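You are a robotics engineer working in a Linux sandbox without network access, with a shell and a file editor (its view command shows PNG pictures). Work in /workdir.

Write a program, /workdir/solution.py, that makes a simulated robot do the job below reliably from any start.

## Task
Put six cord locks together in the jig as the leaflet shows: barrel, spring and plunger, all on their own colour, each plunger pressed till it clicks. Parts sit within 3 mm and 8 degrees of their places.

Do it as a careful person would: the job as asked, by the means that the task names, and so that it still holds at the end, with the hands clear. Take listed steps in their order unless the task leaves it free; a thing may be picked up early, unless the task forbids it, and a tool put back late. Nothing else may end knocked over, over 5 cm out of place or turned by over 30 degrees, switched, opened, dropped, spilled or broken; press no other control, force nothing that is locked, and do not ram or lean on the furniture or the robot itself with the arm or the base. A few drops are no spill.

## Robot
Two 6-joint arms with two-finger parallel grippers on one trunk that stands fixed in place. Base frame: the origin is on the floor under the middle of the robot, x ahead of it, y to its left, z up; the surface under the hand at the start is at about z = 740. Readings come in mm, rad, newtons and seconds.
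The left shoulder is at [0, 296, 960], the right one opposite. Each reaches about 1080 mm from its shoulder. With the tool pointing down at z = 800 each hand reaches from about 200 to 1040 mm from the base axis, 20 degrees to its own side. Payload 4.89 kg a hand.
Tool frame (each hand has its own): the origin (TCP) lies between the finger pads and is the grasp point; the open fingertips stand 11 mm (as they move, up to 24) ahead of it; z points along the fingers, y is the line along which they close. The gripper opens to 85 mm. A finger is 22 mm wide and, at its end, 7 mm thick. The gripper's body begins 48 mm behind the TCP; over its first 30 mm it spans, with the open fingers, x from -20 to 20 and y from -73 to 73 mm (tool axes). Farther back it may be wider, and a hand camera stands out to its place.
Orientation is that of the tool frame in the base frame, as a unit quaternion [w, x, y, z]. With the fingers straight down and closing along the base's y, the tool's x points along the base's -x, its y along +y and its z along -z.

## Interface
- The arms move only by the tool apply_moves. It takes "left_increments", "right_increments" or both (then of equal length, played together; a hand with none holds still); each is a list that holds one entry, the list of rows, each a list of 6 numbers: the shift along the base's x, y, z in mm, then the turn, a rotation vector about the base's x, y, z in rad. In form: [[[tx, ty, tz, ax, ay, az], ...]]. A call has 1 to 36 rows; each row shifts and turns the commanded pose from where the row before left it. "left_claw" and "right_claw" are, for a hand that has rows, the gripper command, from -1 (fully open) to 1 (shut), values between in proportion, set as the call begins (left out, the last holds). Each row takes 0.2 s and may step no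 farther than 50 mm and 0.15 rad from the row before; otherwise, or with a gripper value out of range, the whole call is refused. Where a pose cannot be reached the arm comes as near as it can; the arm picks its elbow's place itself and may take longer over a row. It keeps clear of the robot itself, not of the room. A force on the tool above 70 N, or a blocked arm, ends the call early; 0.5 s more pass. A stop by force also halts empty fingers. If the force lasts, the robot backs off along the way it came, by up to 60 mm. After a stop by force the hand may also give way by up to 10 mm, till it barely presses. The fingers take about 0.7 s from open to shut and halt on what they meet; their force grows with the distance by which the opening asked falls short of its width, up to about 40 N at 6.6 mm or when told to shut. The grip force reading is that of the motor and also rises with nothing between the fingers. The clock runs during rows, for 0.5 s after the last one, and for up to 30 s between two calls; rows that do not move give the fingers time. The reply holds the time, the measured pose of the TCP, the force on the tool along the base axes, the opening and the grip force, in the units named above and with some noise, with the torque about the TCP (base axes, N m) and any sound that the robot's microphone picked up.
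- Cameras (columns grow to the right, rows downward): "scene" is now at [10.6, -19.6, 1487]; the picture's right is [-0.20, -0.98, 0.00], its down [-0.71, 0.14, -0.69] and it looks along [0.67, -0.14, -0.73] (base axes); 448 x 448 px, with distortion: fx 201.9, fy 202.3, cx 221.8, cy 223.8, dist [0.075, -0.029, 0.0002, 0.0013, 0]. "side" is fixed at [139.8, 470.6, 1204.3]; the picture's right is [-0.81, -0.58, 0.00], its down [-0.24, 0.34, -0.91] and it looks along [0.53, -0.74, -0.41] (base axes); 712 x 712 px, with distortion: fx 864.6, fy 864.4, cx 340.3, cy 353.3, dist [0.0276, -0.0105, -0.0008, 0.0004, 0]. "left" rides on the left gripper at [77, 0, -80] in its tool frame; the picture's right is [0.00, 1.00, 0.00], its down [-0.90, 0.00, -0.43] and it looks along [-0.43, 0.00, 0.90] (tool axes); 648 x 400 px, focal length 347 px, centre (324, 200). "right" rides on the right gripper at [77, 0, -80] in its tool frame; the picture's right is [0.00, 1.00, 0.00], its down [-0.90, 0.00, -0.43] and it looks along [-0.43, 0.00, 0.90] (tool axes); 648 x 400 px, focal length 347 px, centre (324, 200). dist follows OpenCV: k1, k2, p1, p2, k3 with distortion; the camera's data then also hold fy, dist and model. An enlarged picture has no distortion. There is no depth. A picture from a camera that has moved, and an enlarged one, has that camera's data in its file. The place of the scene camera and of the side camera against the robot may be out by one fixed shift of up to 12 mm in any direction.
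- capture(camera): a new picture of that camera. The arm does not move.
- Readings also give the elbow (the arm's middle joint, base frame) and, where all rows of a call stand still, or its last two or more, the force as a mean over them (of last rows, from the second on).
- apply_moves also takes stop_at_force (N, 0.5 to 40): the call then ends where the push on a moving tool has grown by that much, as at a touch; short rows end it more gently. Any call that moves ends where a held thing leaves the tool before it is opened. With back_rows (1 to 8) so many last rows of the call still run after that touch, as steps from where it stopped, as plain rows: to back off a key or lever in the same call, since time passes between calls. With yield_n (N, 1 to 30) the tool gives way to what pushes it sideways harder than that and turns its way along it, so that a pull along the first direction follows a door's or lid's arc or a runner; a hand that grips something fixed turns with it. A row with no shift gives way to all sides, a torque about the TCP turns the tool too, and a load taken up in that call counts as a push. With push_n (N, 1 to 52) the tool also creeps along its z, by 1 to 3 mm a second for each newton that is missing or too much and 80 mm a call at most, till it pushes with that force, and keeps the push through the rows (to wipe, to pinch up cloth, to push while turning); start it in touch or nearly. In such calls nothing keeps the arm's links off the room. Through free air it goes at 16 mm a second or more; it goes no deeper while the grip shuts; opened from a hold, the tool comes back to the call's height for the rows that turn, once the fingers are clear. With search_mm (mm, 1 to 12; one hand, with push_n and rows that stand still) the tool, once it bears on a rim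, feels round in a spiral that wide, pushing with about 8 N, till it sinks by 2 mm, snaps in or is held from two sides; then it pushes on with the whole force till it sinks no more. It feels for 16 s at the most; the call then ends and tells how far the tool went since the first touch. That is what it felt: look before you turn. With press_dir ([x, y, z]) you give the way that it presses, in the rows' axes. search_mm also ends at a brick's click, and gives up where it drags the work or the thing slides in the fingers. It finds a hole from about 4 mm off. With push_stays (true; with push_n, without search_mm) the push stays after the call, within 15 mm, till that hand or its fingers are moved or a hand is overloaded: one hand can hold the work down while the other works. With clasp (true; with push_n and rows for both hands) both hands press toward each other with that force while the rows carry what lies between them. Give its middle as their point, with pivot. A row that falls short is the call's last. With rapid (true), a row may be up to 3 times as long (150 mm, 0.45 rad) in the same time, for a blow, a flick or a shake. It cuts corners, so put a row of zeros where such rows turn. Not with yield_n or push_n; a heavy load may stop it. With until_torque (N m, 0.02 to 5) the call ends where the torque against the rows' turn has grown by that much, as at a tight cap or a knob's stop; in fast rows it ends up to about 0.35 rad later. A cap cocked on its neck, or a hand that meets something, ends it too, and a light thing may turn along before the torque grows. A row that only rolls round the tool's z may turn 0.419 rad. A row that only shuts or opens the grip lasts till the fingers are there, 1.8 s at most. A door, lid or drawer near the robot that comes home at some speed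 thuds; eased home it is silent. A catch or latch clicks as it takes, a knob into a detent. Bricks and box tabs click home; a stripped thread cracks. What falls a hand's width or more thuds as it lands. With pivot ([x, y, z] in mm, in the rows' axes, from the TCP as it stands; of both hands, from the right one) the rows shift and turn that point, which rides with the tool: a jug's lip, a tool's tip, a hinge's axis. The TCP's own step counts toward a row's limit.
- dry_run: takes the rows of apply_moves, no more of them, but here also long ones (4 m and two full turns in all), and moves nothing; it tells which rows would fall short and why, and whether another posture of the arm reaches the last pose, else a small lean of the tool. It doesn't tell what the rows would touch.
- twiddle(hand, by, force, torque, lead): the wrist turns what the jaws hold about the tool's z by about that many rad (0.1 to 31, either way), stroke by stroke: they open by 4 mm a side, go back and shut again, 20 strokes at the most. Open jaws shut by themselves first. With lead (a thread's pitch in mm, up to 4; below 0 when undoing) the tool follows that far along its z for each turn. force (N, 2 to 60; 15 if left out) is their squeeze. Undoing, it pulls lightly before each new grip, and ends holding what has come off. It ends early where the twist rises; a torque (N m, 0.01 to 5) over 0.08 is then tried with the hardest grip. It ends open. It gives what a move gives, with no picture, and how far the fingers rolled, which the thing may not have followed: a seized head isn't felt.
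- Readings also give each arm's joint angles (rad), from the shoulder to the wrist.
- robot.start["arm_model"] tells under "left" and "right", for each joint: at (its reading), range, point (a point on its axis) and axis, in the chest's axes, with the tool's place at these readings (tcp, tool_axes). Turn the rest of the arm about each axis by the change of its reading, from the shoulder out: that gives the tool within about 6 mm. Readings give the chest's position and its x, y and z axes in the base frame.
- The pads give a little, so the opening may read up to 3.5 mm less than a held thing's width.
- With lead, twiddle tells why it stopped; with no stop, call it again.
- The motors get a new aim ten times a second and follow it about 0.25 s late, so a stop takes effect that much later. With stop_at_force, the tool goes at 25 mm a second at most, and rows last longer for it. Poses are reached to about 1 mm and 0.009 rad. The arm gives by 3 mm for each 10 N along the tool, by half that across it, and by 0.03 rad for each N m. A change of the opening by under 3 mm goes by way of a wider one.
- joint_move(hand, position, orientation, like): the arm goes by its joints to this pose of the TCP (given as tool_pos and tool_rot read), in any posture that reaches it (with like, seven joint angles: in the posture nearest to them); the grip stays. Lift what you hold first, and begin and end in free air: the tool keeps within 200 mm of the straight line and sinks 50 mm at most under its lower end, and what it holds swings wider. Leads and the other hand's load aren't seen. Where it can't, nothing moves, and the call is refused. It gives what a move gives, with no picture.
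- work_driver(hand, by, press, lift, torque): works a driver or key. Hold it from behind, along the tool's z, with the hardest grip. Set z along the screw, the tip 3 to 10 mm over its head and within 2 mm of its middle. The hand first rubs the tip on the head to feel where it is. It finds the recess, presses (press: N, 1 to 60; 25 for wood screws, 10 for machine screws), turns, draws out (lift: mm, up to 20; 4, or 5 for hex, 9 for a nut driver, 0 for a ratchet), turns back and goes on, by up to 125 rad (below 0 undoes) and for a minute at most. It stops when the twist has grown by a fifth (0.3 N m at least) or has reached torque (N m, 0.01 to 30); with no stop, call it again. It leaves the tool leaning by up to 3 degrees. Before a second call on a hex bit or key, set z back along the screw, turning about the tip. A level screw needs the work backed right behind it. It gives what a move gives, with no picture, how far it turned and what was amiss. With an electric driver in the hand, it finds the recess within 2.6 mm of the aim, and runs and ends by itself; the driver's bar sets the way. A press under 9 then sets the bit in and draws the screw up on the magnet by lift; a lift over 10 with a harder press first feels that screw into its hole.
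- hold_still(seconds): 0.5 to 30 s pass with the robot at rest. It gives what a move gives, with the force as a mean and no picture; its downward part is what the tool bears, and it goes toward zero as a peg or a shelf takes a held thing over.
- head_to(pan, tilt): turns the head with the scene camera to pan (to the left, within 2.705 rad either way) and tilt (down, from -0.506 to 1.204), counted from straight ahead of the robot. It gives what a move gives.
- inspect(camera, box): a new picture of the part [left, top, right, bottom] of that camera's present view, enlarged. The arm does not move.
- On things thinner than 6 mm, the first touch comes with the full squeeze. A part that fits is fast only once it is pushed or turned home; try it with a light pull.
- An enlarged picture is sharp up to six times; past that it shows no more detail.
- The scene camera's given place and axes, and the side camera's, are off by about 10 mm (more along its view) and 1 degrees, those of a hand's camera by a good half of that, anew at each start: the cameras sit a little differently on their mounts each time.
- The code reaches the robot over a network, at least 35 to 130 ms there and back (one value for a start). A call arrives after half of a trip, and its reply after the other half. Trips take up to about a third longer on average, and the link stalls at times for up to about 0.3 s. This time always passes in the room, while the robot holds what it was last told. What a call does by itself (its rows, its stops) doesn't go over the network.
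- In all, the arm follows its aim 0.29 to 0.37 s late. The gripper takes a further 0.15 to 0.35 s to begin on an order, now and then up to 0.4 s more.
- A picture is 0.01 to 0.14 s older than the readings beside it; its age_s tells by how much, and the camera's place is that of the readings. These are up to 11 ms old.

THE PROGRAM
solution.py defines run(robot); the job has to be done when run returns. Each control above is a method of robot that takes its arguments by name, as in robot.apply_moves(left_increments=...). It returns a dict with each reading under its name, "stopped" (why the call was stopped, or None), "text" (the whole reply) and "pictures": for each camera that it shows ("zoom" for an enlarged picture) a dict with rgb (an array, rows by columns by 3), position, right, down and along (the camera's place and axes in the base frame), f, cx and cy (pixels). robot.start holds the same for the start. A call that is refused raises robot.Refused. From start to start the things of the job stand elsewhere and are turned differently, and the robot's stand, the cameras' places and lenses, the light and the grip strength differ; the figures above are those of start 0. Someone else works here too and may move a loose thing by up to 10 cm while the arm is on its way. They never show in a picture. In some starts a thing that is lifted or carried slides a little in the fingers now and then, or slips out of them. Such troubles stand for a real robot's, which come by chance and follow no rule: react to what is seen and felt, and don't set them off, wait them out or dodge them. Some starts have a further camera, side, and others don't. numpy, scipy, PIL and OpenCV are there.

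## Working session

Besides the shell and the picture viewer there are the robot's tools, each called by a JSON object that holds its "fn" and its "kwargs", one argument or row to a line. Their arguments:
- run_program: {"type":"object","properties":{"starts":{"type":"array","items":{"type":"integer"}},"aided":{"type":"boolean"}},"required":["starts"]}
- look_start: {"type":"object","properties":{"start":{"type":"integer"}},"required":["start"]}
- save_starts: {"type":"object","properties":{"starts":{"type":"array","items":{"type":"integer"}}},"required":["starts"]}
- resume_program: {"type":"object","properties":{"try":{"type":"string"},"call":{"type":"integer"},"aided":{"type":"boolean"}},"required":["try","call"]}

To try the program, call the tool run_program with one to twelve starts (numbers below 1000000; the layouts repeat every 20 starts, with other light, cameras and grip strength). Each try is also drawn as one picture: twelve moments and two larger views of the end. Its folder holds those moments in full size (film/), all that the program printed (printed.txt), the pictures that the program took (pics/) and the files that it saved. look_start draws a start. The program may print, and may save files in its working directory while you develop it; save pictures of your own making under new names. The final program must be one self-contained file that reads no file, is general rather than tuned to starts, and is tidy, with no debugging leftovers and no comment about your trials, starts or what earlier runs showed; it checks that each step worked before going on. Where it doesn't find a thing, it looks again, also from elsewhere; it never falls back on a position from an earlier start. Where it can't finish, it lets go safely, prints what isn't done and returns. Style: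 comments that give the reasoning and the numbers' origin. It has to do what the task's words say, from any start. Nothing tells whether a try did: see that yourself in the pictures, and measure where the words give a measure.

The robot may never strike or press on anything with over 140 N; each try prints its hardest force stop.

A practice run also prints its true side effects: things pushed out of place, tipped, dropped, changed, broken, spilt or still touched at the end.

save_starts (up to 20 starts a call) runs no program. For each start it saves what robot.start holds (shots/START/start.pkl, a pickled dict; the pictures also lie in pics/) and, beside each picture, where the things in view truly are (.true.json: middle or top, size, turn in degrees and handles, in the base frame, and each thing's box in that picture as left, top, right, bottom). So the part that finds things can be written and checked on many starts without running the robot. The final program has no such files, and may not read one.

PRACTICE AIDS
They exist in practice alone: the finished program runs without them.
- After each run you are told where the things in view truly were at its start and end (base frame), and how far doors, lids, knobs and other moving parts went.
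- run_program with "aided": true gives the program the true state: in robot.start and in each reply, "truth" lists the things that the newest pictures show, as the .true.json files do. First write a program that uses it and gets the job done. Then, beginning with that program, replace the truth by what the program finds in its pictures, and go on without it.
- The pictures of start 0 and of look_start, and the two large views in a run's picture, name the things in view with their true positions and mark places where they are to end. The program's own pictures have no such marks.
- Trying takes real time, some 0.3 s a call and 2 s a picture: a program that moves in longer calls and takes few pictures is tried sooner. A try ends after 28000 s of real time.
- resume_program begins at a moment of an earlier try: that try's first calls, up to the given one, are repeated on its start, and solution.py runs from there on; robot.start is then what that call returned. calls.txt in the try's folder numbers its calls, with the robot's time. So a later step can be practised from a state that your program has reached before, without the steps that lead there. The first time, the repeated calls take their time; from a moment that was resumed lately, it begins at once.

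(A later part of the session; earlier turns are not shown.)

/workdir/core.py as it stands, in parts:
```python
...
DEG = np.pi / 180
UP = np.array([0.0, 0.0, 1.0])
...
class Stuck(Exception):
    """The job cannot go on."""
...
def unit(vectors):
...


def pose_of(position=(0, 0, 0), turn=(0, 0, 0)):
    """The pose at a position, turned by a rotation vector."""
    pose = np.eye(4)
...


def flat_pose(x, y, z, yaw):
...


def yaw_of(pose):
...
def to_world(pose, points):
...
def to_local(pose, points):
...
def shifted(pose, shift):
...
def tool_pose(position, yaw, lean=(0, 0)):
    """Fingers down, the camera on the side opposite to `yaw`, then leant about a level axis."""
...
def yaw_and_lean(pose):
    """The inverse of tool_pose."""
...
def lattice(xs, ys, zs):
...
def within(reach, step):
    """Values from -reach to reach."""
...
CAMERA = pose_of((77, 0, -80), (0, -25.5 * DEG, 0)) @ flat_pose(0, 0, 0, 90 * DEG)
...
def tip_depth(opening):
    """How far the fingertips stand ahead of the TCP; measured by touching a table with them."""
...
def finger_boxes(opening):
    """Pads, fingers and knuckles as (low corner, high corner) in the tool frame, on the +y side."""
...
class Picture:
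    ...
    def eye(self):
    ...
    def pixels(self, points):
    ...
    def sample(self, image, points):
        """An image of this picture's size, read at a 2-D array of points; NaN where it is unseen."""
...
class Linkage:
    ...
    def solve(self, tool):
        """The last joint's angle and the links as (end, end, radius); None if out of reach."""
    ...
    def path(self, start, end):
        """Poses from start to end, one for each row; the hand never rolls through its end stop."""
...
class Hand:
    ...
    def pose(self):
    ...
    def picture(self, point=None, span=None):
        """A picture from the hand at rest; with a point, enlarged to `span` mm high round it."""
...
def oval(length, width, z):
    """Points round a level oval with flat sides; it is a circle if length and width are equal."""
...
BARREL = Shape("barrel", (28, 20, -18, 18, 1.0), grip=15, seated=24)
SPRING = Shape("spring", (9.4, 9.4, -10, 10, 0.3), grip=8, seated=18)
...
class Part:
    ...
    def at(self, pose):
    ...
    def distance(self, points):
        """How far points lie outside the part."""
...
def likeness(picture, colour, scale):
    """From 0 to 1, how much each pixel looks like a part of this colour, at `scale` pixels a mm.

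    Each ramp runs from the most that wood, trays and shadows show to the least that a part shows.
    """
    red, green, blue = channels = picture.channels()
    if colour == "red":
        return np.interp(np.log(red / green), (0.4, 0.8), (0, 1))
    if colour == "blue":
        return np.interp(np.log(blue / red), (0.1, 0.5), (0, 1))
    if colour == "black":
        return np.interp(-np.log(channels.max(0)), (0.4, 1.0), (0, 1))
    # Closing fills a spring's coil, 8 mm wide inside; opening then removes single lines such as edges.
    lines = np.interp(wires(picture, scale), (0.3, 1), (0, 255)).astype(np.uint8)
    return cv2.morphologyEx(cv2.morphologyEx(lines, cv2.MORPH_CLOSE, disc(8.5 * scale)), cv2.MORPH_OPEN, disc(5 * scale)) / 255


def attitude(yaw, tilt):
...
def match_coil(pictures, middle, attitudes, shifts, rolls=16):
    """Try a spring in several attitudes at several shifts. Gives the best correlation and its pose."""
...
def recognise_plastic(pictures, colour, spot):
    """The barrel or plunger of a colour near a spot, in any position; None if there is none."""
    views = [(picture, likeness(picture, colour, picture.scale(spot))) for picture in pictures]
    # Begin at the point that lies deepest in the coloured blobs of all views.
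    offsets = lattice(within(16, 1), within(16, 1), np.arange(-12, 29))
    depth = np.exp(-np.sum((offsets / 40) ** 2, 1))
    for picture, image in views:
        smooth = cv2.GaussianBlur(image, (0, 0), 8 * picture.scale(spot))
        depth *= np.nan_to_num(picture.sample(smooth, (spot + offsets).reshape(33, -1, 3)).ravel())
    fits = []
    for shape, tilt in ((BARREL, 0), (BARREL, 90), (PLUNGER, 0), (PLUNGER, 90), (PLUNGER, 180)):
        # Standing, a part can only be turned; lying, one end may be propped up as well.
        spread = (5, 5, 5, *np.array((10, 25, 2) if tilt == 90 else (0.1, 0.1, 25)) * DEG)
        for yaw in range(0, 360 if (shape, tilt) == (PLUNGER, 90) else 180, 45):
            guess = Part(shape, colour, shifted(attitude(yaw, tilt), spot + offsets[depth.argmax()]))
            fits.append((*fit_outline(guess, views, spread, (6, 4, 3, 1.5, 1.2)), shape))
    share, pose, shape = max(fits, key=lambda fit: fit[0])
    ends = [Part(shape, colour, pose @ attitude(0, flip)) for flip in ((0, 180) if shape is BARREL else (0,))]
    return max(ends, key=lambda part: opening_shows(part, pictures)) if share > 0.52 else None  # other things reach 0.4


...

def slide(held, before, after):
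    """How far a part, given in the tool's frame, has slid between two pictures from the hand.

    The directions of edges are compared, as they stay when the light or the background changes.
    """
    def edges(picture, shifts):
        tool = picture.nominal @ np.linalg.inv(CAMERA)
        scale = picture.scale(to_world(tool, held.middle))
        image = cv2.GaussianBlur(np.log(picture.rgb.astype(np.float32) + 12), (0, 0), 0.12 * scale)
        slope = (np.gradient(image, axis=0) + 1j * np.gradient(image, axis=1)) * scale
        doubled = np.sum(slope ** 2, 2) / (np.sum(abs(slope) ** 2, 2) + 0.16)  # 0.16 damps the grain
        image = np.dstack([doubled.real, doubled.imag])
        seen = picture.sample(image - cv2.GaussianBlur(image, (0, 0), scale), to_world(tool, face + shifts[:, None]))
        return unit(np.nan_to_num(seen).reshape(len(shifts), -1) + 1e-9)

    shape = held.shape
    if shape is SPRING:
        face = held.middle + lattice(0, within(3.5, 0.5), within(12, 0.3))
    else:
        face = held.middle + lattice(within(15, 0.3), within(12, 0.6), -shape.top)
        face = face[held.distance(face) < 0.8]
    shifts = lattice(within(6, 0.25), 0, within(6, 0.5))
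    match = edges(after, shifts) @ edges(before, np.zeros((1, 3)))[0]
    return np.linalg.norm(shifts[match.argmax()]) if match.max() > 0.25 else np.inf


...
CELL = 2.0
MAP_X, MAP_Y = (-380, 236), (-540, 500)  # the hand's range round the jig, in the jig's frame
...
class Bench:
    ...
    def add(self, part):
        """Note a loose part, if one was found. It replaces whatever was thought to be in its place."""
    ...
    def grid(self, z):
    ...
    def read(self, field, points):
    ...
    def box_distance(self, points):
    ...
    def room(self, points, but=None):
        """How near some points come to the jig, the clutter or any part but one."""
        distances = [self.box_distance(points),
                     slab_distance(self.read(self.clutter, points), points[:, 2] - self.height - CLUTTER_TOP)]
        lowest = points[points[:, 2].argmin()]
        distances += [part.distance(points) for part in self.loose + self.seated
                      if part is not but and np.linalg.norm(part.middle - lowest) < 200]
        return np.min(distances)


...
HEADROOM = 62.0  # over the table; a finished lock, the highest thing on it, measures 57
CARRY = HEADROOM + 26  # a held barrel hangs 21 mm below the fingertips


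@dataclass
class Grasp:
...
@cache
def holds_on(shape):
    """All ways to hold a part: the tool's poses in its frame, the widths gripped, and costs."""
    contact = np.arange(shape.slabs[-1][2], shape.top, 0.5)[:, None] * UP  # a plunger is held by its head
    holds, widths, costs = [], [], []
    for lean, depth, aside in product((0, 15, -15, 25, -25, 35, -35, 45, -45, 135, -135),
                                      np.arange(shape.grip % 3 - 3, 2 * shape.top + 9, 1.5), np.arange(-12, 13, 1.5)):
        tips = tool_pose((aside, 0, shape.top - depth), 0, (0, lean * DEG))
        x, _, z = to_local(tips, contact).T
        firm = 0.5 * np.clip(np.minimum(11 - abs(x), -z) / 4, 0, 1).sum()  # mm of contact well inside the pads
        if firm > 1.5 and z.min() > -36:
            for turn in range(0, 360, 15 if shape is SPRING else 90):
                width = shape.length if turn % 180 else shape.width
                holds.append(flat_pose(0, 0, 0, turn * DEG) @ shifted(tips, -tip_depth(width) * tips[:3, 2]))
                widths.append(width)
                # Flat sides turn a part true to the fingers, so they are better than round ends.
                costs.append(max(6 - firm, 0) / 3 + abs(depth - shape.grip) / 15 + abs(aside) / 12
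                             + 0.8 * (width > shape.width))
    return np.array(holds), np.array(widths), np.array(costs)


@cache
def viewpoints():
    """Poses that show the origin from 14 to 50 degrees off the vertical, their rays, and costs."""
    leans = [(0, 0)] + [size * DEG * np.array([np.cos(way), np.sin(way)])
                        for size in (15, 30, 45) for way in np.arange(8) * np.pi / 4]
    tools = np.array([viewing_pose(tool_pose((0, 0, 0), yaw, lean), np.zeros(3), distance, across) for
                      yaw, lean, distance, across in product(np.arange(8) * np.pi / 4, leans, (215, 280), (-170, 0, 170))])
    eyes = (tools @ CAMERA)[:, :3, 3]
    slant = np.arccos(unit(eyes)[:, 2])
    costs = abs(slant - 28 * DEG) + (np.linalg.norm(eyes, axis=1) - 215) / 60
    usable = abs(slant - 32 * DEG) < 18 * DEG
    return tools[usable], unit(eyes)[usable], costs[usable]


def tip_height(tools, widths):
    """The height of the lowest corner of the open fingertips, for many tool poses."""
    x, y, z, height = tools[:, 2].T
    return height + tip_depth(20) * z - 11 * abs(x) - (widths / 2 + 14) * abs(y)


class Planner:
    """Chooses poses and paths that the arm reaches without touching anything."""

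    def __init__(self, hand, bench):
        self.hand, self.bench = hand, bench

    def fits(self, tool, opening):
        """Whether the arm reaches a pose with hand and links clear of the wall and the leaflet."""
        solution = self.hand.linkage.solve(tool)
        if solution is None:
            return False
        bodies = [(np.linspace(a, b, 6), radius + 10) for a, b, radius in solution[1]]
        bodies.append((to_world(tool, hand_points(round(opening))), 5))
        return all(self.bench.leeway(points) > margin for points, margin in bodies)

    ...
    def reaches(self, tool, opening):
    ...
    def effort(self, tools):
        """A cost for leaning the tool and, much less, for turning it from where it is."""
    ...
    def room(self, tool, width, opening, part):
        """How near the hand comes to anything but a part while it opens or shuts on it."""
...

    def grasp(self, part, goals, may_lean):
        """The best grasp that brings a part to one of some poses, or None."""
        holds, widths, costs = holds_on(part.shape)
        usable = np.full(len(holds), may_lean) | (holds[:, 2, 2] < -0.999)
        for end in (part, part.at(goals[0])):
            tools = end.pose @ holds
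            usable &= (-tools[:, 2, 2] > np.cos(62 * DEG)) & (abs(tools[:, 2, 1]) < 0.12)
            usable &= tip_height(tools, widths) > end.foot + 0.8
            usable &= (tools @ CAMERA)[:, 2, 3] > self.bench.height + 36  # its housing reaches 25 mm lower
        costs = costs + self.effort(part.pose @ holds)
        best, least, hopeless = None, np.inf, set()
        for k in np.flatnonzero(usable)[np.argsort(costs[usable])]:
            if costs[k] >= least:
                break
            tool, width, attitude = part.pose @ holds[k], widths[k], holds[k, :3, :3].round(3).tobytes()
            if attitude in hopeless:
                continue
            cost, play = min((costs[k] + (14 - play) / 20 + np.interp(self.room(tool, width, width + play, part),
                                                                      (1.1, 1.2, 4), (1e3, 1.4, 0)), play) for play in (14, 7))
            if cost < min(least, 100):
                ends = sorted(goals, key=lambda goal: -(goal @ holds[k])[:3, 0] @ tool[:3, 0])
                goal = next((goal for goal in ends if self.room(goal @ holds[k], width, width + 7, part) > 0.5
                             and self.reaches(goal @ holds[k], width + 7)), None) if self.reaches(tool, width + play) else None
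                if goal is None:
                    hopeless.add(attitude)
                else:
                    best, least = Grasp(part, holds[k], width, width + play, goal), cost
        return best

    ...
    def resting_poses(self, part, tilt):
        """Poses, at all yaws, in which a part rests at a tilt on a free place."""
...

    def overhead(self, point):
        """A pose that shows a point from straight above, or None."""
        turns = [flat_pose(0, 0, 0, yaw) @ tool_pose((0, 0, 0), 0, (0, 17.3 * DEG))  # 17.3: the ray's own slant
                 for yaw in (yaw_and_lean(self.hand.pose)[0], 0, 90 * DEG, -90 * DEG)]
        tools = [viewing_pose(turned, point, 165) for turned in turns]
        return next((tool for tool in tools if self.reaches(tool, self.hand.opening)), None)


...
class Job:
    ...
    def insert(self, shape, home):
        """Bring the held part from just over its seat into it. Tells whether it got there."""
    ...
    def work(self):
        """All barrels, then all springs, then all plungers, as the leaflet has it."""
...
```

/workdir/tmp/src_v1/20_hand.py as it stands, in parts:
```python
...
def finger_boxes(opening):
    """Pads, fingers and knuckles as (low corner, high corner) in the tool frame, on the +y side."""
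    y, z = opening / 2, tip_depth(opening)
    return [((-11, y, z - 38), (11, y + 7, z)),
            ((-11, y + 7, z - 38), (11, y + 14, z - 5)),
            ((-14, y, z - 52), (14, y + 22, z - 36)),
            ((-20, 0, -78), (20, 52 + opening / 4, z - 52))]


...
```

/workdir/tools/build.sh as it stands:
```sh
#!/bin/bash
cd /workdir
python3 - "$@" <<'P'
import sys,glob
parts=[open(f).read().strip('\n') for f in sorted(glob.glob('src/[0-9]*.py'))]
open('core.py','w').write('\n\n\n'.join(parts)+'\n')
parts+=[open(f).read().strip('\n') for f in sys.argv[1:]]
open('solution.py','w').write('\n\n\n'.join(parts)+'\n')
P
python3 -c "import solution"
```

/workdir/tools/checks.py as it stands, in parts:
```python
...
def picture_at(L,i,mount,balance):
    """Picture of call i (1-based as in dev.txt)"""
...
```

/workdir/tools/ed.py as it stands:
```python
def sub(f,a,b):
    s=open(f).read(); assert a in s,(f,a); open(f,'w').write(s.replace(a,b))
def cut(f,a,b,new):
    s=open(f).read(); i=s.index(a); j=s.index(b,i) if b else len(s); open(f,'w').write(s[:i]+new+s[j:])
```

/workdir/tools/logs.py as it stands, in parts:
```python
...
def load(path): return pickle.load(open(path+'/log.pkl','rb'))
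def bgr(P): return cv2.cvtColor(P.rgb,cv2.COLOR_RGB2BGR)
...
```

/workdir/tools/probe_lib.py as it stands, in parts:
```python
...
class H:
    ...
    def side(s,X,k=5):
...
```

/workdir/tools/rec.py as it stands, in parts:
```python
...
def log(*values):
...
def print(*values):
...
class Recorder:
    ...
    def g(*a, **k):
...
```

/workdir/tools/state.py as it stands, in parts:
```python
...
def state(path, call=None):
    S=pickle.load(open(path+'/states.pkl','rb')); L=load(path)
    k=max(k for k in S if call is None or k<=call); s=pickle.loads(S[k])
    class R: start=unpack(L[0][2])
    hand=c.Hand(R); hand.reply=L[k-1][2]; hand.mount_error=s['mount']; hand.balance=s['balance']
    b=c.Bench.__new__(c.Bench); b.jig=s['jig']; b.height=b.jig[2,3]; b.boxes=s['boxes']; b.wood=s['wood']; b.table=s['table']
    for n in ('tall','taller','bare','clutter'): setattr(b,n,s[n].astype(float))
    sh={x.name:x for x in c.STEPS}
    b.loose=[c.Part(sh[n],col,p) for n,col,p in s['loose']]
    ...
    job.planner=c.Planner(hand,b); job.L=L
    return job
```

```bash
cd /workdir; cp -r src tmp/src_v2; cat > tmp/e1.py <<'E'
import sys; sys.path.insert(0,'tools')
from ed import *
f='src/40_parts.py'
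sub(f,'''    if colour == "black":
        return np.interp(-np.log(channels.max(0)), (0.4, 1.0), (0, 1))
''','''    if colour == "black":  # dark and, unlike a shadow on wood, without a hue
        return np.interp(0.7 * np.log(channels.min(0)) - 1.7 * np.log(channels.max(0)), (-0.3, 1.0), (0, 1))
''')
sub(f,"if share > 0.52 else None  # other things reach 0.4","if share > 0.5 else None  # other things reach 0.4")
sub(f,'''def slide(held, before, after):''','''def look_into(barrel, picture):
    """What a barrel holds, seen from above: "nothing", a "spring" in its well, or "something" else."""
    channels = picture.channels()
    bore = to_world(barrel.pose, lattice(within(7, 0.4), within(4.8, 0.4), BARREL.top))[None]
    rim = to_world(barrel.pose, oval(25, 17, BARREL.top))[None]
    # An open bore is at most half as bright as the rim; steel in it is paler than any of the plastics.
    if np.median(picture.sample(channels.max(0), bore)) > 0.75 * np.median(picture.sample(channels.max(0), rim)):
        return "something"
    if np.ptp(np.percentile(picture.sample(channels.min(0), bore), (50, 95))) < 0.28:
        return "nothing"
    score, _ = match_coil([picture], barrel.middle + (SPRING.seated - BARREL.seated) * UP, [np.eye(4)],
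                          lattice(within(1.2, 0.1), within(1.2, 0.1), 0))
    return "spring" if score > 0.48 else "something"  # a spring gives 0.6, the well's edge alone 0.35


def slide(held, before, after):''')

f='src/60_plan.py'
cut(f,'@cache\ndef holds_on','@cache\ndef viewpoints','''def pinches(part):
    """Ways to shut the fingers on a part: (line, width, points of contact 0.5 mm apart, cost)."""
    shape, axis = part.shape, part.pose[:3, 2]
    ways = []
    for (length, width, bottom, top, _), turn in product(shape.slabs, range(0, 360, 15 if shape is SPRING else 90)):
        line = (part.pose @ attitude(turn, 0))[:3, 1]
        # Flat sides turn a part true to the fingers, so they are better than round ends.
        round_ends = turn % 180 > 0 and length > width
        ways.append((line, length if round_ends else width, np.arange(bottom + 1, top - 0.9, 0.5)[:, None] * axis,
                     0.8 * round_ends))
    if abs(axis[2]) < 0.5:
        across = within(shape.slabs[0][1] / 2 - 1, 0.5)[:, None] * unit(np.cross(axis, UP))
        ways += [(side * axis, 2 * shape.top, across, 0.8) for side in (-1, 1)]
    return [way for way in ways if abs(way[0][2]) < 0.4]


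def tip_height(tools, widths):
    """The height of the lowest corner of the open fingertips, for many tool poses."""
    x, y, z, height = tools[:, 2].T
    return height + tip_depth(20) * z - 11 * abs(x) - (widths / 2 + 11) * abs(y)


def holds_on(part, leans):
    """Ways to hold a part, leaning sideways or not: the tool's poses, the widths gripped, and costs."""
    points = to_world(part.pose, part.shape.points) - part.middle
    aside, rise, _ = lattice(within(21, 1.5), np.arange(*np.percentile(points[:, 2], (0, 100)), 1.5), 0).T
    found = []
    for (line, width, contact, cost), lean in product(pinches(part), leans):
        level = unit(np.cross(line, UP))
        upward = np.cross(level, line)
        tool = pose_of(turn=lean * DEG * line)
        tool[:3, :3] = tool[:3, :3] @ np.c_[-level, line, -upward]
        tool[:3, 3] = -tip_depth(width) * tool[:3, 2]
        tips = np.outer(aside, level) + np.outer(rise - tip_height(tool[None], width), upward / upward[2])
        x, _, z = np.moveaxis((contact - tips[:, None]) @ tool[:3, :3], -1, 0)
        shares = np.clip(np.minimum(11 - abs(x), -z) / 4, 0, 1)  # contact counts fully 4 mm inside the pads
        firm = shares.sum(1) / 2
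        off_centre = (abs(np.sum(shares * x, 1)) + abs(shares @ contact @ level)) / np.maximum(2 * firm, 1)
        costs = (cost + np.maximum(6 - firm, 0) / 3 + off_centre / 12
                 + abs(points[:, 2].max() - rise - part.shape.grip) / 15)
        # A plunger can be held by its stem only where the fingers stay clear of its head.
        x, _, z = np.moveaxis((points[abs(points @ line) > width / 2 + 0.5] - tips[:, None]) @ tool[:3, :3], -1, 0)
        usable = (firm > 2) & ~np.any((abs(x) < 12) & (z < 1), 1)
        found += [(shifted(tool, part.middle + tip), width, cost) for tip, cost in zip(tips[usable], costs[usable])]
    return map(np.array, zip(*found))


''')
cut(f,'''def tip_height(tools, widths):
    """The height of the lowest corner of the open fingertips, for many tool poses."""
    x, y, z, height = tools[:, 2].T
    return height + tip_depth(20) * z - 11 * abs(x) - (widths / 2 + 14)''','class Planner','')
sub(f,'CARRY = HEADROOM + 26  # a held barrel hangs 21 mm below the fingertips\n','CARRY = HEADROOM + 26  # a held barrel hangs 21 mm below the fingertips\nLEANS = (0, 15, -15, 25, -25, 35, -35, 45, -45, 55, -55)  # degrees\n')
sub(f,'''with hand and links clear of the wall and the leaflet."""
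        solution = self.hand.linkage.solve(tool)
        if solution is None:
            return False
''','''with its links clear of the table, the wall and the leaflet."""
        solution = self.hand.linkage.solve(tool)
        if solution is None or any(min(a[2], b[2]) - radius < self.bench.height + HEADROOM
                                   for a, b, radius in solution[1][:-1]):
            return False
''')
cut(f,'    def grasp(self, part, goals, may_lean)','    def overhead','''    def grasp(self, part, goals, leans):
        """The best grasp that brings a part to one of some equally tilted poses, or None."""
        tools, widths, costs = holds_on(part, leans)
        holds, costs = np.linalg.inv(part.pose) @ tools, costs + self.effort(tools)
        # At the goal, the part has to meet the floor before the fingers do.
        usable = tip_height(goals[0] @ holds, widths) > part.at(goals[0]).foot + 0.8
        for ends in (tools, goals[0] @ holds):
            usable &= (-ends[:, 2, 2] > np.cos(62 * DEG)) & (abs(ends[:, 2, 1]) < 0.4)
            usable &= (ends @ CAMERA)[:, 2, 3] > self.bench.height + 36  # its housing reaches 25 mm lower
        best, least, hopeless = None, np.inf, set()
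        for k in np.flatnonzero(usable)[np.argsort(costs[usable])]:
            tool, hold, width, way = tools[k], holds[k], widths[k], tools[k, :3, :3].tobytes()
            if costs[k] >= least or way in hopeless:
                continue
            # Wide open fingers forgive more, narrow ones fit into tighter places.
            cost, opening = min((np.interp(self.room(tool, width, width + play, part), (1.1, 1.2, 4), (1e3, 1.4, 0))
                                 + costs[k] + (14 - play) / 20, width + play) for play in (14, 7))
            if cost < min(least, 100):
                ends = sorted(goals, key=lambda goal: -round((goal @ hold)[:3, 1] @ tool[:3, 1], 3))
                goal = next((goal for goal in (ends if self.reaches(tool, opening) else ())
                             if self.room(goal @ hold, width, width + 7, part) > 0.5
                             and self.reaches(goal @ hold, width + 7)), None)
                if goal is None:
                    hopeless.add(way)
                else:
                    best, least = Grasp(part, hold, width, opening, goal), cost
        return best

    def free_places(self):
        """Up to three points on bare stretches of the table near the jig, where the hand can work."""
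        bench, places = self.bench, []
        points = bench.grid(0)[::5, ::5].reshape(-1, 3)
        free = np.min([bench.read(bench.bare, points), bench.box_distance(points)]
                      + [other.distance(points + 5 * UP) for other in bench.loose], 0)
        score = np.minimum(free, 45) - np.linalg.norm(points - bench.jig[:3, 3], axis=1) / 30
        for point in points[np.argsort(-score)[:300]]:
            if len(places) < 3 and all(np.linalg.norm(point - place) > 60 for place in places):
                if all(self.reaches(tool_pose(point + 40 * UP, yaw * DEG), 45) for yaw in (-90, 0, 90)):
                    places.append(point)
        if not places:
            raise Stuck("there is no free place on the table")
        return places

    def stand_up(self, part, places):
        """A grasp that stands a part on one of some places, or None. A spring may stand on either end."""
        tilts = (0, np.pi) if part.shape is SPRING else (0,)
        return next(filter(None, (self.grasp(part, resting_poses(part, tilt, places), LEANS) for tilt in tilts)), None)

    def ferry(self, part):
        """A grasp that stands a part on a free place, or lays it where it can then be stood up; or None."""
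        places = self.free_places()
        grasp = self.stand_up(part, places)
        for place in places:
            if grasp is None and part.tilt > 45 * DEG:
                goals = [goal for goal in resting_poses(part, 90 * DEG, [place]) if self.stand_up(part.at(goal), places)]
                grasp = self.grasp(part, goals, LEANS) if goals else None
        return grasp

''')
sub(f,'class Planner:','''def resting_poses(part, tilt, places):
    """Poses, at all yaws, in which a part rests at a tilt on some places."""
    # Turned over about its own x, an upside-down part comes to lie on its flat side.
    axis = unit(np.cross(UP, part.pose[:3, 2])) if 1e-4 < part.tilt < 170 * DEG else part.pose[:3, 0]
    turned = pose_of(turn=(tilt - part.tilt) * axis) @ shifted(part.pose, -part.middle)
    return [flat_pose(*(place - part.at(turned).foot * UP), yaw * DEG) @ turned
            for place, yaw in product(places, range(0, 360, 30))]


class Planner:''')

f='src/50_bench.py'
sub(f,'''        lowest = points[points[:, 2].argmin()]
        distances += [part.distance(points) for part in self.loose + self.seated
                      if part is not but and np.linalg.norm(part.middle - lowest) < 200]
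''','''        low, high = points.min(0) - 30, points.max(0) + 30
        distances += [part.distance(points) for part in self.loose + self.seated
                      if part is not but and np.all((low < part.middle) & (part.middle < high))]
''')
E
python3 tmp/e1.py; tools/build.sh; cat > tmp/pl3.py <<'E'
import sys,time; sys.path.insert(0,'tools')
from state import *
from core import *
def show(g,t):
    if not g: print('  None %.1fs'%t); return
    tool=g.part.pose@g.hold; e=g.goal@g.hold
    print('  lean',yaw_and_lean(tool)[1]/DEG,'->',yaw_and_lean(e)[1]/DEG,'hold',g.hold[:3,3],g.width,g.opening,'tip %.1f %.1f'%(tip_height(tool[None],g.width)[0]-g.part.foot,tip_height(e[None],g.width)[0]-g.part.at(g.goal).foot),'goal',g.goal[:3,3],'t%.0f %.1fs'%(g.part.at(g.goal).tilt/DEG,t))
if __name__=='__main__':
  for run,call in (('13',345),('13',380),('13',395),('3',495),('3',515),('3',640),('8',500)):
    job=state('runs/013_start'+run,call); P=job.planner; b=job.bench
    for part in [p for p in b.loose if p.tilt>1]:
        print(run,call,part,part.middle); t=time.time(); g=P.ferry(part); show(g,time.time()-t)
E
python3 tmp/pl3.py
```

```text
13 345 steel spring [ 485.29 -207.45  744.84]Traceback (most recent call last):
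  File "/workdir/tmp/pl3.py", line 12, in <module>
    print(run,call,part,part.middle); t=time.time(); g=P.ferry(part); show(g,time.time()-t)
                                                       ~~~~~~~^^^^^^
  File "/workdir/core.py", line 1126, in ferry
    grasp = self.stand_up(part, places)
  File "/workdir/core.py", line 1121, in stand_up
    return next(filter(None, (self.grasp(part, resting_poses(part, tilt, places), LEANS) for tilt in tilts)), None)
  File "/workdir/core.py", line 1121, in <genexpr>
    return next(filter(None, (self.grasp(part, resting_poses(part, tilt, places), LEANS) for tilt in tilts)), None)
                              ~~~~~~~~~~^^^^^^^^^^^^^^^^^^^^^^^^^^^^^^^^^^^^^^^^^^^^^^^^
  File "/workdir/core.py", line 1078, in grasp
    holds, costs = np.linalg.inv(part.pose) @ tools, costs + self.effort(tools)
                                                             ~~~~~~~~~~~^^^^^^^
  File "/workdir/core.py", line 1055, in effort
    return 3 * np.arccos(np.clip(-tools[..., 2, 2], -1, 1)) - 0.1 * tools[..., :3, 0] @ self.hand.pose[:3, 0]
                                                                                        ^^^^^^^^^^^^^^
  File "/workdir/core.py", line 291, in pose
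    w, x, y, z = self.reply["right_tool_rot"]
                 ~~~~~~~~~~^^^^^^^^^^^^^^^^^^
KeyError: 'right_tool_rot'
```

```bash
cd /workdir; sed -i "s/hand.reply=L\[k-1\]\[2\];/hand.reply=[r for _,_,r in L[:k] if 'right_tool_rot' in r][-1];/" tools/state.py; python3 tmp/pl3.py
```

```text
13 345 steel spring [ 485.29 -207.45  744.84]
  lean [ 32.34 -13.39] -> [-50.81  21.05] hold [  0.    21.46 -13.88] 9.4 23.4 tip 0.0 1.0 goal [ 485.12 -290.15  750.17] t180 0.4s
13 380 steel spring [ 805.9  -100.14  744.84]
  lean [-27.77 -21.31] -> [-33.48  43.63] hold [  0.    21.46 -13.88] 9.4 23.4 tip 0.0 1.0 goal [ 485.12 -290.15  750.17] t180 0.4s
13 395 steel spring [ 654.88 -310.97  744.84]
  lean [13.39 32.34] -> [-43.63 -33.48] hold [ 0.   21.46 13.88] 9.4 23.4 tip 0.0 1.0 goal [ 805.04 -100.01  750.17] t0 0.3s
3 495 steel spring [763.23 -27.   745.06]
  lean [ 33.38 -10.52] -> [-53.7 -11.9] hold [ -0.    21.46 -13.88] 9.4 23.4 tip 0.0 1.0 goal [ 744.88 -110.03  750.38] t180 0.4s
3 515 steel spring [ 744.87 -178.86  745.06]
  lean [34.47  6.08] -> [-54.16  -9.55] hold [ 0.   21.46 13.88] 9.4 23.4 tip 0.0 1.0 goal [ 744.9  -120.03  750.38] t0 0.2s
3 640 steel spring [ 716.87 -105.28  745.06]
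  lean [-0. -0.] -> [-0. -0.] hold [ 0.   21.02  0.  ] 9.4 23.4 tip 1.5 1.5 goal [ 745.01 -180.03  745.06] t90 2.9s
8 500 steel spring [ 571.34 -206.72  744.98]
  None 10.0s
```

```bash
cd /workdir; python3 - <<'E'
import sys; sys.path.insert(0,'tools')
from ed import *
sub('src/60_plan.py','''        holds, costs = np.linalg.inv(part.pose) @ tools, costs + self.effort(tools)
''','''        holds = np.linalg.inv(part.pose) @ tools
''')
sub('src/60_plan.py','''        for ends in (tools, goals[0] @ holds):
''','''        for ends in (tools, goals[0] @ holds):
            costs = costs + self.effort(ends) / 2
''')
E
tools/build.sh; cat > tmp/pl4.py <<'E'
import sys,time; sys.path.insert(0,'tools'); sys.path.insert(0,'tmp')
from pl3 import *
job=state('runs/013_start8',500); P=job.planner; b=job.bench
part=[p for p in b.loose if p.tilt>1][0]; print(part.pose, [(x[0][:3,3],yaw_of(x[0])/DEG,x[1]) for x in b.boxes])
tools,widths,costs=holds_on(part,(0,))
R=[(P.room(t,w,w+7,part),w,t[:3,3],t[:3,1]) for t,w in zip(tools,widths)]
for r in sorted(R,key=lambda r:-r[0])[:5]: print(r)
pl=P.free_places(); print(pl)
for place in pl: print([int(bool(P.stand_up(part.at(g),pl))) for g in resting_poses(part,90*DEG,[place])])
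img=np.dstack([b.clutter<0,b.bare<0,b.box_distance(b.grid(0))<0]).astype(np.uint8)*255
for p in b.loose+b.seated:
    c=(to_local(b.jig,p.middle)[:2]-(MAP_X[0],MAP_Y[0]))/CELL; cv2.circle(img,(int(c[1]),int(c[0])),3,(255,255,255),-1)
cv2.imwrite('tmp/a.png',cv2.resize(img[::-1,::-1],None,fx=2,fy=2,interpolation=0))
E
python3 tmp/pl4.py
```

```text
[[  -0.57   -0.      0.82  571.34]
 [   0.82   -0.      0.57 -206.72]
 [   0.      1.      0.    744.98]
 [   0.      0.      0.      1.  ]] [(array([ 644.96, -180.08,  740.3 ]), np.float64(-0.04480257732459924), (52.0, 78.0, 16.0)), (array([ 644.96, -180.08,  740.3 ]), np.float64(-0.04480257732459924), (14, 93, 6)), (array([ 516.94, -203.98,  740.3 ]), np.float64(8.9551974226754), (34, 66, 14))]
(np.float64(-0.05070994568484011), np.float64(9.4), array([ 573.61, -212.58,  767.74]), array([ 0.55, -0.79, -0.26]))
(np.float64(-0.05070994568484011), np.float64(9.4), array([ 573.61, -212.58,  767.74]), array([-0.55,  0.79,  0.26]))
(np.float64(-0.1864575960349839), np.float64(9.4), array([ 569.07, -200.87,  767.74]), array([ 0.55, -0.79,  0.26]))
(np.float64(-0.1864575960349839), np.float64(9.4), array([ 569.07, -200.87,  767.74]), array([-0.55,  0.79, -0.26]))
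(np.float64(-0.2354235988072091), np.float64(9.4), array([ 571.34, -206.72,  764.5 ]), array([ 0.57, -0.82,  0.  ]))
[array([735.05, -70.15, 740.3 ]), array([485.03, -89.96, 740.3 ]), array([485.08, -19.96, 740.3 ])]
[1, 1, 1, 1, 1, 1, 1, 1, 1, 1, 1, 1]
[1, 1, 1, 1, 1, 1, 1, 1, 1, 1, 1, 1]
[1, 1, 1, 1, 1, 1, 1, 1, 1, 1, 1, 1]
```

View /workdir/tmp/a.png

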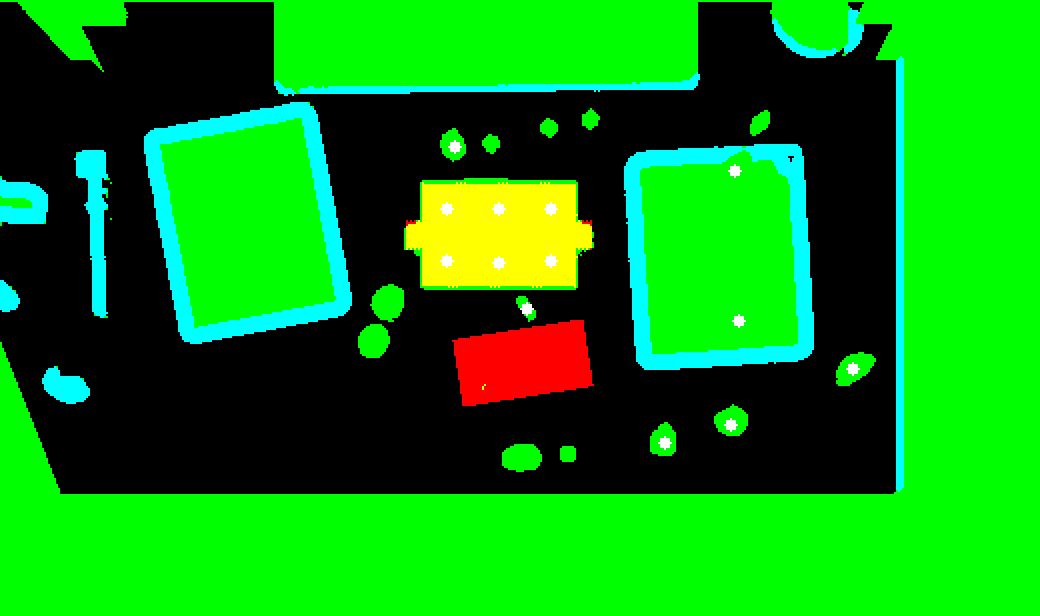

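```bash
cd /workdir; cat > tmp/f1.py <<'E'
import sys; sys.path.insert(0,'tools')
from checks import *
from core import *
run='runs/013_start2'; L=load(run); s=pickle.loads(list(pickle.load(open(run+'/states.pkl','rb')).values())[0])
calls=[int(l.split()[0]) for l in open(run+'/dev.txt') if 'slide' in l]
ims=[]
for i in (calls[8],):
    P=picture_at(L,i,s['mount'],s['balance']); tool=P.nominal@np.linalg.inv(CAMERA)
    im=(255*(bgr(P)/255)**0.55).astype(np.uint8); ims.append(im.copy())
    for low,high in finger_boxes(9.4)[:3]:
        for x in (11,):
            q=P.pixels(to_world(tool,[(x,low[1],low[2]),(x,high[1],low[2]),(x,high[1],high[2]),(x,low[1],high[2])]))
            cv2.polylines(im,[q.round().astype(np.int32)],True,(0,255,0),1)
    ims.append(im)
cv2.imwrite('tmp/a.png',np.hstack(ims))
E
python3 tmp/f1.py; ls start0/pics; python3 -c "
import cv2
im=cv2.imread('/workdir/start0/pics/000_side.png'); print(im.shape)"
```

```text
000_left.json
000_left.png
000_right.json
000_right.png
000_scene.json
000_scene.png
000_side.json
000_side.png
(712, 712, 3)
```

View /workdir/tmp/a.png

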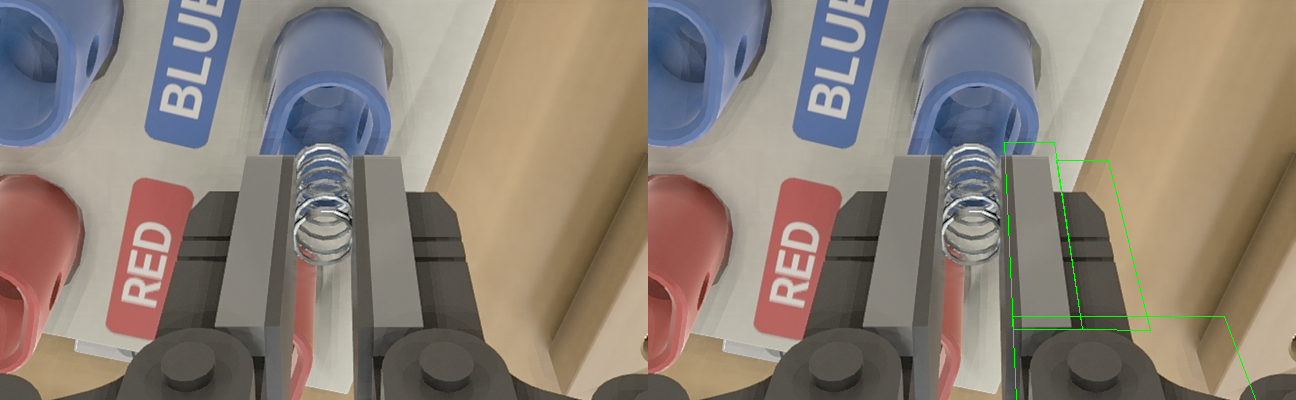

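```bash
cd /workdir; cat > tmp/f2.py <<'E'
import sys; sys.path.insert(0,'tools')
from checks import *
from core import *
run='runs/013_start2'; L=load(run); s=pickle.loads(list(pickle.load(open(run+'/states.pkl','rb')).values())[0])
i=[i+1 for i in range(100) if L[i][0]=='capture'][7]
P=picture_at(L,i,s['mount'],s['balance']); tool=P.nominal@np.linalg.inv(CAMERA)
print(s['mount'],L[i-2][2]['right_width'])
im=(255*(bgr(P)/255)**0.55).astype(np.uint8); k=6
out=[]
for side,x0 in((-1,110),(1,428)):
    c=cv2.resize(im[230:400,x0:x0+110],None,fx=k,fy=k,interpolation=cv2.INTER_CUBIC)
    for low,high in finger_boxes(85.2)[:2]:
        for x in (11,):
            q=P.pixels(to_world(tool,np.array([(x,low[1],low[2]),(x,high[1],low[2]),(x,high[1],high[2]),(x,low[1],high[2])])*(1,side,1)))
            cv2.polylines(c,[((q-(x0,230)+.5)*k-.5).round().astype(np.int32)],True,(0,255,0),1)
    q=P.pixels(to_world(tool,np.array([(11,42.6,11),(-11,42.6,11),(-11,42.6,-27)])*(1,side,1)))
    cv2.polylines(c,[((q-(x0,230)+.5)*k-.5).round().astype(np.int32)],False,(0,255,255),1)
    out.append(c)
cv2.imwrite('tmp/a.png',np.hstack(out)[:800])
E
python3 tmp/f2.py
```

```text
[ 1.44  5.16  2.36 -0.01  0.01 -0.  ] 85.4
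```

View /workdir/tmp/a.png

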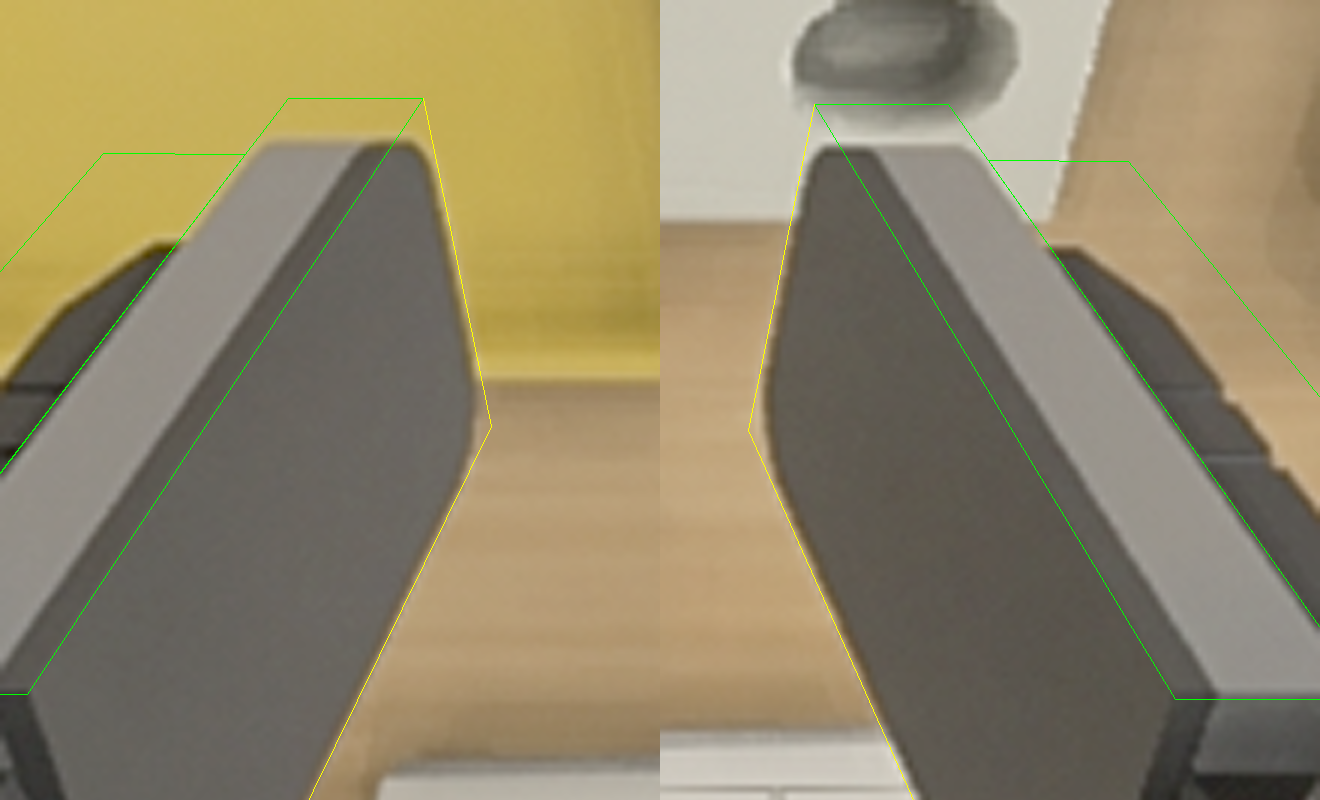

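```bash
cd /workdir; sed -i 's/((-11, y + 7, z - 38), (11, y + 14, z - 5)),/((-7, y + 7, z - 38), (7, y + 14, z - 7)),/; s/"""Pads, fingers and knuckles as/"""Pads, the ribs behind them, knuckles and palm as/' src/20_hand.py; tools/build.sh; python3 tmp/pl3.py
```

```text
13 345 steel spring [ 485.29 -207.45  744.84]
  lean [ 50.81 -21.05] -> [-32.34  13.39] hold [  0.    18.21 -18.32] 9.4 23.4 tip 0.0 2.2 goal [ 655.13 -310.07  750.17] t180 0.3s
13 380 steel spring [ 805.9  -100.14  744.84]
  lean [-43.63 -33.48] -> [13.39 32.34] hold [  0.    18.21 -18.32] 9.4 23.4 tip 0.0 2.2 goal [ 655.13 -310.07  750.17] t180 0.3s
13 395 steel spring [ 654.88 -310.97  744.84]
  lean [13.39 32.34] -> [-43.63 -33.48] hold [ 0.   21.46 13.88] 9.4 23.4 tip 0.0 1.0 goal [ 805.04 -100.01  750.17] t0 0.3s
3 495 steel spring [763.23 -27.   745.06]
  lean [ 52.45 -16.54] -> [-33.38  10.52] hold [ -0.    18.21 -18.32] 9.4 23.4 tip 0.0 2.2 goal [ 745.01 -180.03  750.38] t180 0.3s
3 515 steel spring [ 744.87 -178.86  745.06]
  lean [34.47  6.08] -> [-54.16  -9.55] hold [ 0.   21.46 13.88] 9.4 23.4 tip 0.0 1.0 goal [ 744.9  -120.03  750.38] t0 0.3s
3 640 steel spring [ 716.87 -105.28  745.06]
  lean [-0. -0.] -> [-0. -0.] hold [ 0.   21.02  0.  ] 9.4 23.4 tip 1.5 1.5 goal [ 745.01 -180.03  745.06] t90 2.8s
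8 500 steel spring [ 571.34 -206.72  744.98]
  lean [-0. -0.] -> [-0.  0.] hold [ 0.   21.02  0.  ] 9.4 16.4 tip 1.5 1.5 goal [735.05 -70.15 744.98] t90 2.7s
```

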